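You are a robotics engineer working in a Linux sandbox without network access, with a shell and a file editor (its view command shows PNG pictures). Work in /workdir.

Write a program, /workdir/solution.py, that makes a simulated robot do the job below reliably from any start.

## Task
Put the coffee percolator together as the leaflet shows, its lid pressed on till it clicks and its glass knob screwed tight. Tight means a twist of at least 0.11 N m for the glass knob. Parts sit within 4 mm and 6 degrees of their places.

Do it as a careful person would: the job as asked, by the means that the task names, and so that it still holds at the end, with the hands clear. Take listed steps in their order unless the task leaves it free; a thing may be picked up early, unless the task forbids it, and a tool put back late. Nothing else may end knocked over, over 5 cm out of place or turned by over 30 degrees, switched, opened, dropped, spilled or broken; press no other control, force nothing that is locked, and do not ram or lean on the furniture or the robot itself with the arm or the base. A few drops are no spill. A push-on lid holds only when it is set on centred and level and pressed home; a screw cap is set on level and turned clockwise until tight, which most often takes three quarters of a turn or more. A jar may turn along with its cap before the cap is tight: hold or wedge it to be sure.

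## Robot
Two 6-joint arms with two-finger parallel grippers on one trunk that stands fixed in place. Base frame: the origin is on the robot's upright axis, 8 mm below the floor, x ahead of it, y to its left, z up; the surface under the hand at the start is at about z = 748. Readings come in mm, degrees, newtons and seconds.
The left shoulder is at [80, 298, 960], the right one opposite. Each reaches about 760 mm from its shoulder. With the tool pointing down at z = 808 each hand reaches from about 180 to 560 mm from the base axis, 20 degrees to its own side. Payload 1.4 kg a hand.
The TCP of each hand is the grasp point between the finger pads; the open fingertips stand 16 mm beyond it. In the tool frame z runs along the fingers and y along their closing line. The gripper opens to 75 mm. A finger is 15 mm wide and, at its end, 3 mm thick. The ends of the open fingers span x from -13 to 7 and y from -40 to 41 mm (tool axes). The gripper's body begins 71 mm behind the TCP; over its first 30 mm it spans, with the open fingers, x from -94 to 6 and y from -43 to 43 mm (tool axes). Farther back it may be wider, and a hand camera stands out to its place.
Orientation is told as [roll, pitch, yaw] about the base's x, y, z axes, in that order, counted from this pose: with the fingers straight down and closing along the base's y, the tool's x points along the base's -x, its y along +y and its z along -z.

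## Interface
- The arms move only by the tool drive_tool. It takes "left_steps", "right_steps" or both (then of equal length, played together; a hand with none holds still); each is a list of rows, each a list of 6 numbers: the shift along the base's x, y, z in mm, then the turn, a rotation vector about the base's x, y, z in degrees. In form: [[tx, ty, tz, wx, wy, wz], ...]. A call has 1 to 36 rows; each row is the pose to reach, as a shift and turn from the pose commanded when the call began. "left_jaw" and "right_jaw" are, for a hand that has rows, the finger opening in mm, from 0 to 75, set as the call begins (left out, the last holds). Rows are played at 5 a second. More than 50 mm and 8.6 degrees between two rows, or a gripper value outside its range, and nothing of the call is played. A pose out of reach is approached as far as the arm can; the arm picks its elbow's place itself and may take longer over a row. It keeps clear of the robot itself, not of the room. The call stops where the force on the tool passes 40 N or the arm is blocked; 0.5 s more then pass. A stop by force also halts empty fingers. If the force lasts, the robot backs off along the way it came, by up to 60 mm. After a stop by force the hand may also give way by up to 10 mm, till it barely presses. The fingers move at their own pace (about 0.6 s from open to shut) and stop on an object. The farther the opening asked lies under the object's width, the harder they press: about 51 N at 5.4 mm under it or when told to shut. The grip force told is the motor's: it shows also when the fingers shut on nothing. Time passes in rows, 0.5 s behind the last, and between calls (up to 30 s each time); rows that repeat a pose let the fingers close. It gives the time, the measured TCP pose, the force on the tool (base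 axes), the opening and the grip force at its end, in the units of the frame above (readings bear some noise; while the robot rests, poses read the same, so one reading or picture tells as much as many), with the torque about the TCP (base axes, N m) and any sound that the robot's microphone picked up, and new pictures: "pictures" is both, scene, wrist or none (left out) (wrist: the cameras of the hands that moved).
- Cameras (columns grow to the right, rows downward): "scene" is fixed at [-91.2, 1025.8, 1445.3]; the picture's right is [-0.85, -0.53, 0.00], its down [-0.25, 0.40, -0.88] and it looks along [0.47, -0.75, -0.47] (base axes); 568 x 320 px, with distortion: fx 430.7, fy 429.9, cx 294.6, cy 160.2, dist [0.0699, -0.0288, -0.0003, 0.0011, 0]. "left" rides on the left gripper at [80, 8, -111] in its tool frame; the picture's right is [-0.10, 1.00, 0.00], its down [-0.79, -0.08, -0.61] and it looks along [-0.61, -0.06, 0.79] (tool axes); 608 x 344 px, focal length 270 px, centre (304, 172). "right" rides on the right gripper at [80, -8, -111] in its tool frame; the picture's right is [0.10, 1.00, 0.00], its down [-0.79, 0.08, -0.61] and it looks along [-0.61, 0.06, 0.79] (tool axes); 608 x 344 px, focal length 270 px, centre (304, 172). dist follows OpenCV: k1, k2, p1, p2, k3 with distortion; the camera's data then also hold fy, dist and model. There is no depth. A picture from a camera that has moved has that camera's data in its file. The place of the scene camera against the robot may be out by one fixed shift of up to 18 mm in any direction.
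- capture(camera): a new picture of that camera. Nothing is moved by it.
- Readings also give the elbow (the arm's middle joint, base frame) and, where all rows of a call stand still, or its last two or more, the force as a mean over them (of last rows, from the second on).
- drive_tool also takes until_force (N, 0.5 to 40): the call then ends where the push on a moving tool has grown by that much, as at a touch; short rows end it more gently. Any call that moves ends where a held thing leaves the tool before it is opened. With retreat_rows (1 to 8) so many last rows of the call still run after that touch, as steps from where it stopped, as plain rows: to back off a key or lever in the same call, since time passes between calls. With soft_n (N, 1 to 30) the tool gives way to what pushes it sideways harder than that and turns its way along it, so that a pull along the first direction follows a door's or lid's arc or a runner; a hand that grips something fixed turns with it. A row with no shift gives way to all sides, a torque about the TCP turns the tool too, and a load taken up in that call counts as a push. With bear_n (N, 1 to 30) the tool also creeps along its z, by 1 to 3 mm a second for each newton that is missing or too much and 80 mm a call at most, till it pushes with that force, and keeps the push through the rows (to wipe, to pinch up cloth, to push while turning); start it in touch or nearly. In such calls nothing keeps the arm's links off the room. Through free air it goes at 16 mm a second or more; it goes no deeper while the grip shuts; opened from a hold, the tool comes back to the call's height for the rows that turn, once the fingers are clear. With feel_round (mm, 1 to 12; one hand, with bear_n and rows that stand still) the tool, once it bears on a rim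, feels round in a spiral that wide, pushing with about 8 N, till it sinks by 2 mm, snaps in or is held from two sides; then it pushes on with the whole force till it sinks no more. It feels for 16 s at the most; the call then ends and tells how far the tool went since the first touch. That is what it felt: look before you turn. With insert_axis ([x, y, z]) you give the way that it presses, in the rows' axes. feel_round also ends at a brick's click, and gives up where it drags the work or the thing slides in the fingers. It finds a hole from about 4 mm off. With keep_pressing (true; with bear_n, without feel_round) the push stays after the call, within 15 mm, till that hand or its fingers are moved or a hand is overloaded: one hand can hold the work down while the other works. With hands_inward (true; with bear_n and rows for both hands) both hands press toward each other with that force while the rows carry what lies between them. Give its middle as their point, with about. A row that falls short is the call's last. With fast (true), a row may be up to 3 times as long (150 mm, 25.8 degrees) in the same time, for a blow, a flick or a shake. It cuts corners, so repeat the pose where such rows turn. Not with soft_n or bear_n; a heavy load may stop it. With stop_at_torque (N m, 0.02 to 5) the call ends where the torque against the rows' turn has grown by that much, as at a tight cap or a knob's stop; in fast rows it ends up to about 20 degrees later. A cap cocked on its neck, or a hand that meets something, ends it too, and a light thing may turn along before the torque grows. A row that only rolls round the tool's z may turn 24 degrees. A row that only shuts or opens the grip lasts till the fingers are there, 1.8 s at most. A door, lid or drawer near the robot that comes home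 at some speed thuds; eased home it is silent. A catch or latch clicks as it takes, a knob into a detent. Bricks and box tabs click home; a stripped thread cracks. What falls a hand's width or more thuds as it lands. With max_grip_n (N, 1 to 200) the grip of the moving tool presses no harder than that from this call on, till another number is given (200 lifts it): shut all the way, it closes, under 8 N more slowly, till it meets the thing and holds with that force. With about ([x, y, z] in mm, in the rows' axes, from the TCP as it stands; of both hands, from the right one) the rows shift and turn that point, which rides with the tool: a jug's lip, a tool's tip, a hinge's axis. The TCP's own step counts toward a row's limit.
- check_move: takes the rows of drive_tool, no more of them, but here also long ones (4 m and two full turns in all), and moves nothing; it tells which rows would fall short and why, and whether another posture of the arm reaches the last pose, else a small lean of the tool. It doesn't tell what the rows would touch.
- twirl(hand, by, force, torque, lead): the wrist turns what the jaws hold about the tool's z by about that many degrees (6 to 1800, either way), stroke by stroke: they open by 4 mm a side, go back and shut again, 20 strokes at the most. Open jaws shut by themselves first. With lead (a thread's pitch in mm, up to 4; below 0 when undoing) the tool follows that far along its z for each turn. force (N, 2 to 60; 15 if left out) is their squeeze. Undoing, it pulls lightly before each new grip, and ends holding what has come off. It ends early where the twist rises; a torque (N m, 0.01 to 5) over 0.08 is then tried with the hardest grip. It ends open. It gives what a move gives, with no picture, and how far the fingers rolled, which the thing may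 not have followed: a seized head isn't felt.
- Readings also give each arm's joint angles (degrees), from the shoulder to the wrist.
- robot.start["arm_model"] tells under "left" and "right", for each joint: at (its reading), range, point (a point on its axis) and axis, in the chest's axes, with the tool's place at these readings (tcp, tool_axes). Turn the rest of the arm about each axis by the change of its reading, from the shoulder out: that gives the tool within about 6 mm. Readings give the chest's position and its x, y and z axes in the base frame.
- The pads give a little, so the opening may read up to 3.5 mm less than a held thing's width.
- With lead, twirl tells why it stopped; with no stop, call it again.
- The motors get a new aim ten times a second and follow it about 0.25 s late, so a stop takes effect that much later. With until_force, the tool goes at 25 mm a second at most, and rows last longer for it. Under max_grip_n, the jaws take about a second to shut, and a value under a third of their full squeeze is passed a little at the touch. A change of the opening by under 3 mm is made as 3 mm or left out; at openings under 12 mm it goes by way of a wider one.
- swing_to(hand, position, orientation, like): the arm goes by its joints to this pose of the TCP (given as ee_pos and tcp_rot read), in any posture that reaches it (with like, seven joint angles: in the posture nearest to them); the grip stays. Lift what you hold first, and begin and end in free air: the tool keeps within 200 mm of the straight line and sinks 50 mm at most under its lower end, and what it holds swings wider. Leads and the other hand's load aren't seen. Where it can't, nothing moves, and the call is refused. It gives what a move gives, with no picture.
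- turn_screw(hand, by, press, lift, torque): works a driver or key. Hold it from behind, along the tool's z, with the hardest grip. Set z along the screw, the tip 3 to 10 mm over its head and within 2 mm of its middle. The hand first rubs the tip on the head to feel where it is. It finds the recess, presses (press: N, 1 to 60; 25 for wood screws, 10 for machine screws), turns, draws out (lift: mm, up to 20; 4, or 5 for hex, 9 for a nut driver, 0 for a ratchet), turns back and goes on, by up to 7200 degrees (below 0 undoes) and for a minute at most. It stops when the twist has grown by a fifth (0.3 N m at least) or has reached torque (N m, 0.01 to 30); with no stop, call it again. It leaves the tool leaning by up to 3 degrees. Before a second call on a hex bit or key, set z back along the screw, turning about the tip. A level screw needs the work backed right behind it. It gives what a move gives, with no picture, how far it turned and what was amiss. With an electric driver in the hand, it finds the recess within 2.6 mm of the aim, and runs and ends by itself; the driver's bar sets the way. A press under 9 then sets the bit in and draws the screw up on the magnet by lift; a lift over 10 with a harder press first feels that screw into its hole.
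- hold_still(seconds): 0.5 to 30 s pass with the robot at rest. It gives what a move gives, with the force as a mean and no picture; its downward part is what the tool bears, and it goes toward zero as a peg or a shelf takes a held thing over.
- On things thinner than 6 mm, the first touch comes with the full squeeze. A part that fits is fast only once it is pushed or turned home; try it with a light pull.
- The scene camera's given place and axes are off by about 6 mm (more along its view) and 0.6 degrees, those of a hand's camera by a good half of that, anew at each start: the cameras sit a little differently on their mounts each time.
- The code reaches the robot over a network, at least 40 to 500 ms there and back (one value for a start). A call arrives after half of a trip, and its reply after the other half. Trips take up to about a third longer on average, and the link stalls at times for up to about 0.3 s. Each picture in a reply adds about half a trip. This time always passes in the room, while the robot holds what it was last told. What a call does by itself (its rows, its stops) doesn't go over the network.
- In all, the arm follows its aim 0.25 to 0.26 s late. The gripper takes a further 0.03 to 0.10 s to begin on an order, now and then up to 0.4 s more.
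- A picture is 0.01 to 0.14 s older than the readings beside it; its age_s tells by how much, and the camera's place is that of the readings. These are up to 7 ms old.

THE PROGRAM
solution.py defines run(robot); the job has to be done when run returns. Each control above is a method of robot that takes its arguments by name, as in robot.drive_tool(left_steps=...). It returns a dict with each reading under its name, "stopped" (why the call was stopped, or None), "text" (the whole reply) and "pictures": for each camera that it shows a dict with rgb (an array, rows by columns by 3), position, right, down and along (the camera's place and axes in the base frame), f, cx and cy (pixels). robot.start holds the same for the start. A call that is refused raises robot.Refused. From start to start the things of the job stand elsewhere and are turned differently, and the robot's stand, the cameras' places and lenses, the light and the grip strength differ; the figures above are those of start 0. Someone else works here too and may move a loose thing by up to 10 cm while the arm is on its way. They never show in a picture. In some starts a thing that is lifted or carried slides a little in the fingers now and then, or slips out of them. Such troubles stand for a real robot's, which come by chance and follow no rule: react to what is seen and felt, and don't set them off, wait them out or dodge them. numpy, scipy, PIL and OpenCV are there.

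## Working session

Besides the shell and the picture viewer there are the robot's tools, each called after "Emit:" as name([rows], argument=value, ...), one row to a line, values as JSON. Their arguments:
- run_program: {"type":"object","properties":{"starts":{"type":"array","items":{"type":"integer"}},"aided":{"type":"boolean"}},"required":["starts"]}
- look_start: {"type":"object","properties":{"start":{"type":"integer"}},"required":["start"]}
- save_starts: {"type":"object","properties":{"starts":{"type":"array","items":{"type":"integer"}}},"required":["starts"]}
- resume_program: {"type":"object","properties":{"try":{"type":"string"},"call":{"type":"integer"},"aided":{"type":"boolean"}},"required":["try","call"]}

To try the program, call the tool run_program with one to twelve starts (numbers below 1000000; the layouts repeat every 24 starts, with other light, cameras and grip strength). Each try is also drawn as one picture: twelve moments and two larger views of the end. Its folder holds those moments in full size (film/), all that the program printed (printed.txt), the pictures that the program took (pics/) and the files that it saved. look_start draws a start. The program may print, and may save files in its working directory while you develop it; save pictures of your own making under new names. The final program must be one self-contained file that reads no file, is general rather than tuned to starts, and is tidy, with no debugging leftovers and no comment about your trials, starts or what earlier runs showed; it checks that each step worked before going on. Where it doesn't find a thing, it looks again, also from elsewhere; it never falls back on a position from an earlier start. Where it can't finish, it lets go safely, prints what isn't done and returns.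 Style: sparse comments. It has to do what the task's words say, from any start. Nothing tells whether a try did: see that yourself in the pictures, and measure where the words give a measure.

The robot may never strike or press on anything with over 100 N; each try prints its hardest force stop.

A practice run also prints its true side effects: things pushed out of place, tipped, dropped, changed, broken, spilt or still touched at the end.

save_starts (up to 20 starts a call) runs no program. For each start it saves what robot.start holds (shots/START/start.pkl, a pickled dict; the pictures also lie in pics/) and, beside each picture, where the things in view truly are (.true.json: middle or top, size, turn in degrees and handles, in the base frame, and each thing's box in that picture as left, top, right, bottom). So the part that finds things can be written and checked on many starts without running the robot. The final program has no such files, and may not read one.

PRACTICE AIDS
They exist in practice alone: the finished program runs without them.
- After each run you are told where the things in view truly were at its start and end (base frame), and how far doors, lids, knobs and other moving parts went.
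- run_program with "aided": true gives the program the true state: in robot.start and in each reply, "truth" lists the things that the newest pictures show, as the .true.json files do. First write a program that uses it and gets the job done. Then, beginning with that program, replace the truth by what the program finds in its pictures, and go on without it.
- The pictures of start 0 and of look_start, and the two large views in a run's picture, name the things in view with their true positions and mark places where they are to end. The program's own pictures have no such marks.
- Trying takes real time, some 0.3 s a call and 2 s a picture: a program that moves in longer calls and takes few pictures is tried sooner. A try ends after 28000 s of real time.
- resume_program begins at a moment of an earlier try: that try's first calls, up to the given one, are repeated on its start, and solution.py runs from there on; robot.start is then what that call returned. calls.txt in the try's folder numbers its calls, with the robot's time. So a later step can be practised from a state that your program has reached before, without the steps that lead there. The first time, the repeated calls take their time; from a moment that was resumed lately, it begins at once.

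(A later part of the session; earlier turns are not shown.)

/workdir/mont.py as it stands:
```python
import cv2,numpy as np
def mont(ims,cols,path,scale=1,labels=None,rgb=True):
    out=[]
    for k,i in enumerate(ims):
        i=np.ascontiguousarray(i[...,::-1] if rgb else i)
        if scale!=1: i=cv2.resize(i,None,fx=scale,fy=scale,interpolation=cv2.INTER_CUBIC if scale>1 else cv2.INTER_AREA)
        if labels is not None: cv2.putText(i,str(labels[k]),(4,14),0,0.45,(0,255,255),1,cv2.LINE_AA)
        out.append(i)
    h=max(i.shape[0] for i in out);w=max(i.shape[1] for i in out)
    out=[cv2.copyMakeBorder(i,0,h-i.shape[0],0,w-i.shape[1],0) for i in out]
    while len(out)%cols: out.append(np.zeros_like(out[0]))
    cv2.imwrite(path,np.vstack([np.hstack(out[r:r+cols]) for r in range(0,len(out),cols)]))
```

Emit:
run_program(starts=[480,481,482,483,484,485,486,487,488,489,490,491])

```text
start 480: the program ran to its end; ended at 970 s after 552 calls; force stops 0; side effects: none; picture: runs/051_start480/film.png
truly, at the start (base frame, mm): percolator pot middle [516.0, 197.0, 815.0], turned 87.0 degrees; pump stem middle [650.0, 265.0, 819.0], turned -135.0 degrees; stem spring middle [445.0, 356.0, 750.0], turned 36.0 degrees; coffee basket middle [665.0, -7.0, 760.0], turned 87.0 degrees; mesh filter middle [353.0, 350.0, 757.0], turned -1.0 degrees; spreader plate middle [641.0, -140.0, 747.0], turned 65.0 degrees; seal ring middle [449.0, -15.0, 744.0], turned -97.0 degrees; percolator lid middle [466.0, -188.0, 759.0], turned 129.0 degrees; glass knob middle [376.0, -59.0, 756.0], turned -144.0 degrees; rubber grommet middle [449.0, -403.0, 747.0], turned -86.0 degrees; rubber grommet middle [453.0, -455.0, 747.0], turned -86.0 degrees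; burner thumb nut middle [458.0, -512.0, 746.0], turned -86.0 degrees; cover thumb nut middle [356.0, 511.0, 746.0], turned -86.0 degrees; large burner cap middle [533.0, -386.0, 744.0], turned -86.0 degrees; large flame ring middle [535.0, -475.0, 745.0], turned -86.0 degrees; large burner head middle [542.0, -563.0, 751.0], turned -86.0 degrees
truly, at the end (base frame, mm): percolator pot middle [373.0, 107.0, 815.0], turned 83.0 degrees; seal ring middle [371.0, 94.0, 906.0], turned -100.0 degrees; percolator lid middle [371.0, 94.0, 901.0], turned 144.0 degrees; glass knob middle [371.0, 94.0, 926.0], turned -131.0 degrees; cover thumb nut middle [356.0, 511.0, 746.0], turned -86.0 degrees; rubber grommet middle [449.0, -403.0, 747.0], turned -86.0 degrees; rubber grommet middle [453.0, -455.0, 747.0], turned -86.0 degrees; burner thumb nut middle [458.0, -512.0, 746.0], turned -86.0 degrees; cover thumb nut middle [351.0, 586.0, 746.0], turned -86.0 degrees; panel cover middle [535.0, 469.0, 772.0], turned 4.0 degrees; large burner cap middle [533.0, -386.0, 744.0], turned -86.0 degrees; large flame ring middle [535.0, -475.0, 745.0], turned -86.0 degrees; large burner head middle [542.0, -563.0, 751.0], turned -86.0 degrees
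Setback: the stem was not found
The percolator is assembled.

start 481: the program ran to its end; ended at 789 s after 542 calls; force stops 0; side effects: none; picture: runs/051_start481/film.png
truly, at the start (base frame, mm): percolator pot middle [616.0, 92.0, 807.0], turned -77.0 degrees; pump stem middle [465.0, 58.0, 811.0], turned 141.0 degrees; stem spring middle [374.0, 140.0, 742.0], turned 149.0 degrees; coffee basket middle [509.0, 265.0, 752.0], turned 166.0 degrees; mesh filter middle [362.0, 267.0, 749.0], turned 157.0 degrees; spreader plate middle [620.0, -122.0, 739.0], turned 90.0 degrees; seal ring middle [428.0, 157.0, 736.0], turned 121.0 degrees; percolator lid middle [442.0, -160.0, 751.0], turned -169.0 degrees; glass knob middle [363.0, 51.0, 748.0], turned -9.0 degrees; rubber grommet middle [431.0, -433.0, 739.0], turned -88.0 degrees; burner thumb nut middle [436.0, -542.0, 738.0], turned -88.0 degrees; large burner cap middle [516.0, -418.0, 736.0], turned -88.0 degrees; cover thumb nut middle [370.0, 484.0, 738.0], turned -88.0 degrees; large flame ring middle [514.0, -508.0, 737.0], turned -88.0 degrees; panel cover middle [547.0, 436.0, 764.0], turned 2.0 degrees; large burner head middle [518.0, -595.0, 743.0], turned -88.0 degrees
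truly, at the end (base frame, mm): percolator pot middle [510.0, -49.0, 807.0], turned -107.0 degrees; seal ring middle [513.0, -37.0, 898.0], turned 28.0 degrees; percolator lid middle [514.0, -36.0, 893.0], turned -175.0 degrees; glass knob middle [514.0, -36.0, 918.0], turned -34.0 degrees; cover thumb nut middle [370.0, 484.0, 738.0], turned -88.0 degrees; rubber grommet middle [431.0, -433.0, 739.0], turned -88.0 degrees; rubber grommet middle [433.0, -485.0, 739.0], turned -88.0 degrees; cover thumb nut middle [367.0, 559.0, 738.0], turned -88.0 degrees; burner thumb nut middle [436.0, -542.0, 738.0], turned -88.0 degrees; large burner cap middle [516.0, -418.0, 736.0], turned -88.0 degrees; panel cover middle [547.0, 436.0, 764.0], turned 2.0 degrees; large flame ring middle [514.0, -508.0, 737.0], turned -88.0 degrees; large burner head middle [518.0, -595.0, 743.0], turned -88.0 degrees
Setback: stopped in row 5 (left hand): the held thing left the tool; the commanded pose is now the measured one
The percolator is assembled.

start 482: the program ran to its end; ended at 641 s after 404 calls; force stops 0; side effects: none; picture: runs/051_start482/film.png
truly, at the start (base frame, mm): percolator pot middle [490.0, -73.0, 806.0], turned 9.0 degrees; pump stem middle [556.0, 93.0, 810.0], turned -23.0 degrees; stem spring middle [288.0, -274.0, 741.0], turned -76.0 degrees; coffee basket middle [357.0, 196.0, 752.0], turned -12.0 degrees; mesh filter middle [329.0, 7.0, 748.0], turned -176.0 degrees; spreader plate middle [541.0, -206.0, 738.0], turned -85.0 degrees; seal ring middle [379.0, 96.0, 735.0], turned -93.0 degrees; percolator lid middle [396.0, -226.0, 750.0], turned -83.0 degrees; glass knob middle [351.0, -99.0, 747.0], turned 10.0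 degrees; cover thumb nut middle [311.0, 384.0, 737.0], turned -87.0 degrees; panel cover middle [489.0, 337.0, 763.0], turned 3.0 degrees
truly, at the end (base frame, mm): percolator pot middle [473.0, -17.0, 806.0], turned 10.0 degrees; seal ring middle [461.0, -19.0, 898.0], turned -101.0 degrees; percolator lid middle [461.0, -19.0, 893.0], turned -76.0 degrees; glass knob middle [461.0, -19.0, 917.0], turned -19.0 degrees; panel cover middle [489.0, 337.0, 763.0], turned 3.0 degrees; rubber grommet middle [378.0, -533.0, 738.0], turned -87.0 degrees; large burner cap middle [462.0, -518.0, 735.0], turned -87.0 degrees; rubber grommet middle [380.0, -585.0, 738.0], turned -87.0 degrees; fuse panel middle [474.0, 556.0, 782.0], turned -87.0 degrees; burner thumb nut middle [383.0, -641.0, 737.0], turned -87.0 degrees; large flame ring middle [462.0, -607.0, 736.0], turned -87.0 degrees; drip bowl middle [587.0, -507.0, 738.0], turned -87.0 degrees
The percolator is assembled.

start 483: the program ran to its end; ended at 797 s after 541 calls; force stops 0; side effects: none; picture: runs/051_start483/film.png
truly, at the start (base frame, mm): percolator pot middle [621.0, -90.0, 820.0], turned 28.0 degrees; pump stem middle [741.0, 76.0, 824.0], turned -103.0 degrees; stem spring middle [478.0, -138.0, 755.0], turned -141.0 degrees; coffee basket middle [490.0, 202.0, 766.0], turned -12.0 degrees; mesh filter middle [459.0, 39.0, 762.0], turned -174.0 degrees; spreader plate middle [739.0, -279.0, 752.0], turned 55.0 degrees; seal ring middle [446.0, -191.0, 749.0], turned -6.0 degrees; percolator lid middle [553.0, -288.0, 764.0], turned 112.0 degrees; glass knob middle [556.0, 94.0, 761.0], turned -95.0 degrees; cover thumb nut middle [516.0, 350.0, 751.0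], turned -94.0 degrees
truly, at the end (base frame, mm): percolator pot middle [537.0, -57.0, 820.0], turned 3.0 degrees; seal ring middle [523.0, -58.0, 912.0], turned 0.0 degrees; percolator lid middle [524.0, -58.0, 907.0], turned 127.0 degrees; glass knob middle [524.0, -58.0, 931.0], turned -96.0 degrees; cover thumb nut middle [516.0, 350.0, 751.0], turned -94.0 degrees; cover thumb nut middle [522.0, 425.0, 751.0], turned -94.0 degrees; rubber grommet middle [470.0, -567.0, 752.0], turned -94.0 degrees; rubber grommet middle [466.0, -619.0, 752.0], turned -94.0 degrees; large burner cap middle [556.0, -563.0, 749.0], turned -94.0 degrees
Setback: the pot is not where it was
The percolator is assembled.

start 484: the program ran to its end; ended at 793 s after 512 calls; force stops 0; side effects: none; picture: runs/051_start484/film.png
truly, at the start (base frame, mm): percolator pot middle [600.0, -39.0, 817.0], turned -154.0 degrees; pump stem middle [729.0, 110.0, 820.0], turned -126.0 degrees; stem spring middle [427.0, -214.0, 752.0], turned -80.0 degrees; coffee basket middle [583.0, 153.0, 762.0], turned 9.0 degrees; mesh filter middle [444.0, 175.0, 758.0], turned 130.0 degrees; spreader plate middle [682.0, -278.0, 749.0], turned -119.0 degrees; seal ring middle [397.0, -26.0, 746.0], turned -120.0 degrees; percolator lid middle [465.0, -325.0, 761.0], turned 106.0 degrees; glass knob middle [405.0, -97.0, 757.0], turned 106.0 degrees
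truly, at the end (base frame, mm): percolator pot middle [438.0, 52.0, 817.0], turned 175.0 degrees; spreader plate middle [450.0, 51.0, 879.0], turned -83.0 degrees; seal ring middle [450.0, 50.0, 908.0], turned -133.0 degrees; percolator lid middle [451.0, 50.0, 903.0], turned 136.0 degrees; glass knob middle [451.0, 50.0, 927.0], turned 103.0 degrees; cover thumb nut middle [469.0, 393.0, 748.0], turned -96.0 degrees; rubber grommet middle [403.0, -523.0, 748.0], turned -96.0 degrees; cover thumb nut middle [476.0, 468.0, 748.0], turned -96.0 degrees; rubber grommet middle [397.0, -575.0, 748.0], turned -96.0 degrees; large burner cap middle [488.0, -521.0, 746.0], turned -96.0 degrees; burner thumb nut middle [392.0, -632.0, 748.0], turned -96.0 degrees; large flame ring middle [474.0, -609.0, 746.0], turned -96.0 degrees; panel cover middle [638.0, 321.0, 773.0], turned -6.0 degrees
Setback: the knob is not where it was
The percolator is assembled.

start 485: the program ran to its end; ended at 884 s after 535 calls; force stops 0; side effects: none; picture: runs/051_start485/film.png
truly, at the start (base frame, mm): percolator pot middle [574.0, -47.0, 805.0], turned 37.0 degrees; pump stem middle [547.0, 273.0, 809.0], turned -159.0 degrees; stem spring middle [323.0, 93.0, 740.0], turned -59.0 degrees; coffee basket middle [501.0, 98.0, 750.0], turned 172.0 degrees; mesh filter middle [386.0, 187.0, 747.0], turned 131.0 degrees; spreader plate middle [760.0, 47.0, 737.0], turned -151.0 degrees; seal ring middle [694.0, 125.0, 734.0], turned 134.0 degrees; percolator lid middle [714.0, -132.0, 749.0], turned 121.0 degrees; glass knob middle [630.0, -269.0, 746.0], turned -105.0 degrees; cover thumb nut middle [205.0, 262.0, 736.0], turned -49.0 degrees;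 panel cover middle [374.0, 334.0, 762.0], turned 41.0 degrees; cover thumb nut middle [156.0, 319.0, 736.0], turned -49.0 degrees; fuse panel middle [227.0, 498.0, 781.0], turned -49.0 degrees
truly, at the end (base frame, mm): percolator pot middle [458.0, -27.0, 805.0], turned 19.0 degrees; seal ring middle [445.0, -31.0, 896.0], turned 111.0 degrees; percolator lid middle [446.0, -31.0, 891.0], turned 123.0 degrees; glass knob middle [446.0, -31.0, 916.0], turned -86.0 degrees; panel cover middle [374.0, 334.0, 762.0], turned 41.0 degrees; cover thumb nut middle [205.0, 262.0, 736.0], turned -49.0 degrees; cover thumb nut middle [156.0, 319.0, 736.0], turned -49.0 degrees; fuse panel middle [227.0, 498.0, 781.0], turned -49.0 degrees; spares holder middle [30.0, 474.0, 739.0], turned -49.0 degrees; leaflet middle [438.0, 679.0, 863.0], turned -49.0 degrees
The percolator is assembled.

start 486: the program ran to its end; ended at 849 s after 448 calls; force stops 0; side effects: none; picture: runs/051_start486/film.png
truly, at the start (base frame, mm): percolator pot middle [573.0, -56.0, 817.0], turned -19.0 degrees; pump stem middle [678.0, 258.0, 820.0], turned -94.0 degrees; stem spring middle [421.0, 62.0, 752.0], turned -62.0 degrees; coffee basket middle [517.0, 212.0, 762.0], turned -161.0 degrees; mesh filter middle [378.0, 289.0, 758.0], turned 158.0 degrees; spreader plate middle [579.0, -211.0, 749.0], turned -87.0 degrees; seal ring middle [548.0, 88.0, 746.0], turned 54.0 degrees; percolator lid middle [388.0, -205.0, 761.0], turned 4.0 degrees; glass knob middle [316.0, 11.0, 757.0], turned -161.0 degrees; rubber grommet middle [400.0, -476.0, 748.0], turned -90.0 degrees; rubber grommet middle [400.0, -528.0, 748.0], turned -90.0 degrees; burner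 thumb nut middle [400.0, -585.0, 748.0], turned -90.0 degrees; large burner cap middle [485.0, -466.0, 746.0], turned -90.0 degrees; large flame ring middle [480.0, -555.0, 746.0], turned -90.0 degrees; large burner head middle [479.0, -643.0, 753.0], turned -90.0 degrees; cover thumb nut middle [382.0, 442.0, 748.0], turned -90.0 degrees
truly, at the end (base frame, mm): percolator pot middle [432.0, -86.0, 817.0], turned -20.0 degrees; seal ring middle [420.0, -81.0, 908.0], turned 14.0 degrees; percolator lid middle [420.0, -82.0, 903.0], turned 20.0 degrees; glass knob middle [420.0, -82.0, 927.0], turned 178.0 degrees; rubber grommet middle [400.0, -476.0, 748.0], turned -90.0 degrees; rubber grommet middle [400.0, -528.0, 748.0], turned -90.0 degrees; large burner cap middle [485.0, -466.0, 746.0], turned -90.0 degrees; panel cover middle [557.0, 386.0, 773.0], turned 0.0 degrees; burner thumb nut middle [400.0, -585.0, 748.0], turned -90.0 degrees; large flame ring middle [480.0, -555.0, 746.0], turned -90.0 degrees; drip bowl middle [611.0, -462.0, 748.0], turned -90.0 degrees; large burner head middle [479.0, -643.0, 753.0], turned -90.0 degrees; fuse panel middle [553.0, 606.0, 792.0], turned -90.0 degrees
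The percolator is assembled.

start 487: the program ran to its end; ended at 804 s after 432 calls; force stops 0; side effects: none; picture: runs/051_start487/film.png
truly, at the start (base frame, mm): percolator pot middle [559.0, 49.0, 817.0], turned 4.0 degrees; pump stem middle [628.0, 299.0, 821.0], turned -54.0 degrees; stem spring middle [349.0, 106.0, 752.0], turned -129.0 degrees; coffee basket middle [505.0, 238.0, 762.0], turned 117.0 degrees; mesh filter middle [357.0, 322.0, 759.0], turned 77.0 degrees; spreader plate middle [638.0, -91.0, 749.0], turned -84.0 degrees; seal ring middle [298.0, 199.0, 746.0], turned -98.0 degrees; percolator lid middle [483.0, -127.0, 761.0], turned 117.0 degrees; glass knob middle [391.0, 41.0, 758.0], turned 84.0 degrees; rubber grommet middle [444.0, -420.0, 749.0], turned -87.0 degrees; rubber grommet middle [447.0, -472.0, 749.0], turned -87.0 degrees; burner thumb nut middle [450.0, -529.0, 748.0], turned -87.0 degrees; large burner cap middle [528.0, -404.0, 746.0], turned -87.0 degrees; cover thumb nut middle [366.0, 496.0, 748.0], turned -87.0 degrees; large flame ring middle [528.0, -493.0, 747.0], turned -87.0 degrees; panel cover middle [544.0, 451.0, 774.0], turned 3.0 degrees
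truly, at the end (base frame, mm): percolator pot middle [518.0, 82.0, 817.0], turned -19.0 degrees; seal ring middle [506.0, 86.0, 908.0], turned -43.0 degrees; percolator lid middle [506.0, 86.0, 903.0], turned 125.0 degrees; glass knob middle [506.0, 86.0, 928.0], turned 95.0 degrees; cover thumb nut middle [366.0, 496.0, 748.0], turned -87.0 degrees; rubber grommet middle [444.0, -420.0, 749.0], turned -87.0 degrees; rubber grommet middle [447.0, -472.0, 749.0], turned -87.0 degrees; cover thumb nut middle [362.0, 571.0, 748.0], turned -87.0 degrees; burner thumb nut middle [450.0, -529.0, 748.0], turned -87.0 degrees; large burner cap middle [528.0, -404.0, 746.0], turned -87.0 degrees; panel cover middle [544.0, 451.0, 774.0], turned 3.0 degrees; large flame ring middle [528.0, -493.0, 747.0], turned -87.0 degrees; large burner head middle [533.0, -581.0, 753.0], turned -87.0 degrees
The percolator is assembled.

start 488: the program ran to its end; ended at 768 s after 564 calls; force stops 0; side effects: none; picture: runs/051_start488/film.png
truly, at the start (base frame, mm): percolator pot middle [609.0, 73.0, 813.0], turned 8.0 degrees; pump stem middle [650.0, 308.0, 816.0], turned 147.0 degrees; stem spring middle [603.0, 181.0, 748.0], turned -1.0 degrees; coffee basket middle [465.0, 257.0, 758.0], turned -85.0 degrees; mesh filter middle [336.0, 222.0, 754.0], turned -120.0 degrees; spreader plate middle [610.0, -95.0, 745.0], turned -108.0 degrees; seal ring middle [328.0, 19.0, 742.0], turned 153.0 degrees; percolator lid middle [450.0, -207.0, 757.0], turned 79.0 degrees; glass knob middle [363.0, 131.0, 753.0], turned 2.0 degrees; cover thumb nut middle [363.0, 506.0, 744.0], turned -88.0 degrees; panel cover middle [539.0, 456.0, 769.0],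 turned 2.0 degrees; cover thumb nut middle [360.0, 581.0, 744.0], turned -88.0 degrees
truly, at the end (base frame, mm): percolator pot middle [478.0, 45.0, 813.0], turned -3.0 degrees; seal ring middle [466.0, 45.0, 904.0], turned 136.0 degrees; percolator lid middle [465.0, 45.0, 899.0], turned 103.0 degrees; glass knob middle [465.0, 45.0, 923.0], turned 0.0 degrees; rubber grommet middle [417.0, -412.0, 744.0], turned -88.0 degrees; rubber grommet middle [418.0, -464.0, 744.0], turned -88.0 degrees; burner thumb nut middle [420.0, -521.0, 744.0], turned -88.0 degrees; large burner cap middle [501.0, -398.0, 742.0], turned -88.0 degrees; panel cover middle [539.0, 456.0, 769.0], turned 2.0 degrees; large flame ring middle [499.0, -487.0, 742.0], turned -88.0 degrees; large burner head middle [502.0, -575.0, 749.0], turned -88.0 degrees; drip bowl middle [626.0, -389.0, 744.0], turned -88.0 degrees
The percolator is assembled.

start 489: the program ran to its end; ended at 876 s after 563 calls; force stops 0; side effects: none; picture: runs/051_start489/film.png
truly, at the start (base frame, mm): percolator pot middle [608.0, -211.0, 817.0], turned -156.0 degrees; pump stem middle [503.0, -21.0, 821.0], turned -20.0 degrees; stem spring middle [747.0, -94.0, 752.0], turned 93.0 degrees; coffee basket middle [350.0, -233.0, 762.0], turned -106.0 degrees; mesh filter middle [380.0, -32.0, 759.0], turned -87.0 degrees; spreader plate middle [630.0, -377.0, 749.0], turned 84.0 degrees; seal ring middle [451.0, -149.0, 746.0], turned 1.0 degrees; percolator lid middle [404.0, -461.0, 761.0], turned 166.0 degrees; glass knob middle [359.0, -331.0, 758.0], turned -108.0 degrees; cover thumb nut middle [408.0, 272.0, 748.0], turned -92.0 degrees; cover thumb nut middle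 [405.0, 197.0, 748.0], turned -92.0 degrees; spares holder middle [419.0, 471.0, 752.0], turned -92.0 degrees; fuse panel middle [581.0, 356.0, 793.0], turned -92.0 degrees; panel cover middle [579.0, 136.0, 774.0], turned -2.0 degrees
truly, at the end (base frame, mm): percolator pot middle [375.0, 75.0, 817.0], turned -151.0 degrees; seal ring middle [386.0, 82.0, 908.0], turned -21.0 degrees; percolator lid middle [386.0, 81.0, 903.0], turned -140.0 degrees; glass knob middle [386.0, 81.0, 928.0], turned -53.0 degrees; spares holder middle [419.0, 471.0, 752.0], turned -92.0 degrees; cover thumb nut middle [405.0, 197.0, 748.0], turned -92.0 degrees; fuse panel middle [581.0, 356.0, 793.0], turned -92.0 degrees; panel cover middle [579.0, 136.0, 774.0], turned -2.0 degrees
Setback: the spring is not where it was
The percolator is assembled.

start 490: the program ran to its end; ended at 726 s after 508 calls; force stops 0; side effects: none; picture: runs/051_start490/film.png
truly, at the start (base frame, mm): percolator pot middle [601.0, -184.0, 825.0], turned 54.0 degrees; pump stem middle [695.0, -283.0, 828.0], turned -68.0 degrees; stem spring middle [576.0, -32.0, 760.0], turned 148.0 degrees; coffee basket middle [702.0, 5.0, 770.0], turned -121.0 degrees; mesh filter middle [648.0, 129.0, 766.0], turned 159.0 degrees; spreader plate middle [558.0, -361.0, 757.0], turned -134.0 degrees; seal ring middle [511.0, -80.0, 754.0], turned 108.0 degrees; percolator lid middle [414.0, -292.0, 769.0], turned 95.0 degrees; glass knob middle [549.0, 17.0, 765.0], turned 46.0 degrees; rubber grommet middle [215.0, -504.0, 756.0], turned -128.0 degrees; large burner cap middle [289.0, -548.0, 754.0], turned -128.0 degrees
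truly, at the end (base frame, mm): percolator pot middle [414.0, -156.0, 825.0], turned 103.0 degrees; seal ring middle [417.0, -168.0, 916.0], turned 148.0 degrees; percolator lid middle [417.0, -169.0, 911.0], turned 50.0 degrees; glass knob middle [417.0, -169.0, 935.0], turned 50.0 degrees; rubber grommet middle [215.0, -504.0, 756.0], turned -128.0 degrees; large burner cap middle [289.0, -548.0, 754.0], turned -128.0 degrees; rubber grommet middle [183.0, -545.0, 756.0], turned -128.0 degrees; large flame ring middle [230.0, -615.0, 754.0], turned -128.0 degrees; burner thumb nut middle [148.0, -589.0, 756.0], turned -128.0 degrees; drip bowl middle [390.0, -622.0, 756.0], turned -128.0 degrees; large burner head middle [175.0, -684.0, 761.0], turned -128.0 degrees; pan support middle [297.0, -739.0, 782.0], turned -128.0 degrees
The percolator is assembled.

start 491: the program ran to its end; ended at 652 s after 421 calls; force stops 0; side effects: none; picture: runs/051_start491/film.png
truly, at the start (base frame, mm): percolator pot middle [593.0, -104.0, 813.0], turned 171.0 degrees; pump stem middle [403.0, -86.0, 816.0], turned 65.0 degrees; stem spring middle [703.0, 70.0, 748.0], turned 68.0 degrees; coffee basket middle [533.0, 46.0, 758.0], turned -108.0 degrees; mesh filter middle [379.0, 105.0, 754.0], turned 27.0 degrees; spreader plate middle [667.0, -264.0, 745.0], turned 127.0 degrees; seal ring middle [523.0, -293.0, 742.0], turned -107.0 degrees; percolator lid middle [377.0, -282.0, 757.0], turned 88.0 degrees; glass knob middle [390.0, -175.0, 753.0], turned 77.0 degrees; cover thumb nut middle [374.0, 291.0, 744.0], turned -88.0 degrees; panel cover middle [550.0, 242.0, 769.0], turned 2.0 degrees; cover thumb nut middle [371.0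, 366.0, 744.0], turned -88.0 degrees
truly, at the end (base frame, mm): percolator pot middle [496.0, -114.0, 813.0], turned 128.0 degrees; seal ring middle [503.0, -124.0, 904.0], turned -110.0 degrees; percolator lid middle [504.0, -124.0, 899.0], turned 92.0 degrees; glass knob middle [504.0, -124.0, 923.0], turned 64.0 degrees; panel cover middle [550.0, 242.0, 769.0], turned 2.0 degrees; rubber grommet middle [429.0, -626.0, 744.0], turned -88.0 degrees; large burner cap middle [514.0, -612.0, 742.0], turned -88.0 degrees; rubber grommet middle [431.0, -678.0, 744.0], turned -88.0 degrees
The percolator is assembled.
```

```bash
cd /workdir && cp solution.py final_051.py && ls runs/051_start480 runs/051_start480/film; ls runs/051_start480/pics | tail -5; tail -30 runs/051_start480/calls.txt; cat runs/051_start480/printed.txt; cat dev/raw.py
```

```text
runs/051_start480:
calls.txt
film
film.png
pics
printed.txt
solution.py

runs/051_start480/film:
00_0s.png
01_38s.png
02_79s.png
03_118s.png
04_176s.png
05_247s.png
06_308s.png
07_424s.png
08_590s.png
09_766s.png
10_851s.png
11_970s.png
588_left.png
602_right.json
602_right.png
603_left.json
603_left.png
523 907.3 s capture
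524 908.9 s drive_tool
525 911.1 s drive_tool
526 913.8 s drive_tool
527 916.5 s drive_tool
528 919.1 s drive_tool
529 921.8 s drive_tool
530 924.5 s drive_tool
531 927.2 s drive_tool
532 928.2 s drive_tool
533 929.9 s drive_tool
534 933.7 s drive_tool
535 934.1 s capture
536 934.6 s capture
537 937.2 s drive_tool
538 939.9 s drive_tool
539 942.5 s drive_tool
540 945.2 s drive_tool
541 947.9 s drive_tool
542 950.1 s drive_tool
543 951.6 s drive_tool
544 952.6 s drive_tool
545 954.2 s drive_tool
546 957.0 s drive_tool
547 959.6 s drive_tool
548 961.1 s drive_tool
549 961.6 s capture
550 962.1 s capture
551 965.7 s drive_tool
552 969.8 s drive_tool
Setback: the stem was not found
The percolator is assembled.
import sys,glob,cv2;sys.path.insert(0,'/workdir')
from mont import mont
d='/workdir/runs/'+sys.argv[1]
F=[]
for a in sys.argv[2].split(','):
    b=a.split('-');F+=[f for i in range(int(b[0]),int(b[-1])+1) for f in glob.glob(d+'/pics/%03d_*.png'%i)]
ims=[cv2.resize(cv2.imread(f)[::-1,::-1][120:270,224:384],None,fx=2,fy=2,interpolation=cv2.INTER_CUBIC) for f in F]
mont(ims,min(4,len(ims)),'/workdir/pics/m.png',1,[f.split('/')[-1][:-4] for f in F],False)
```

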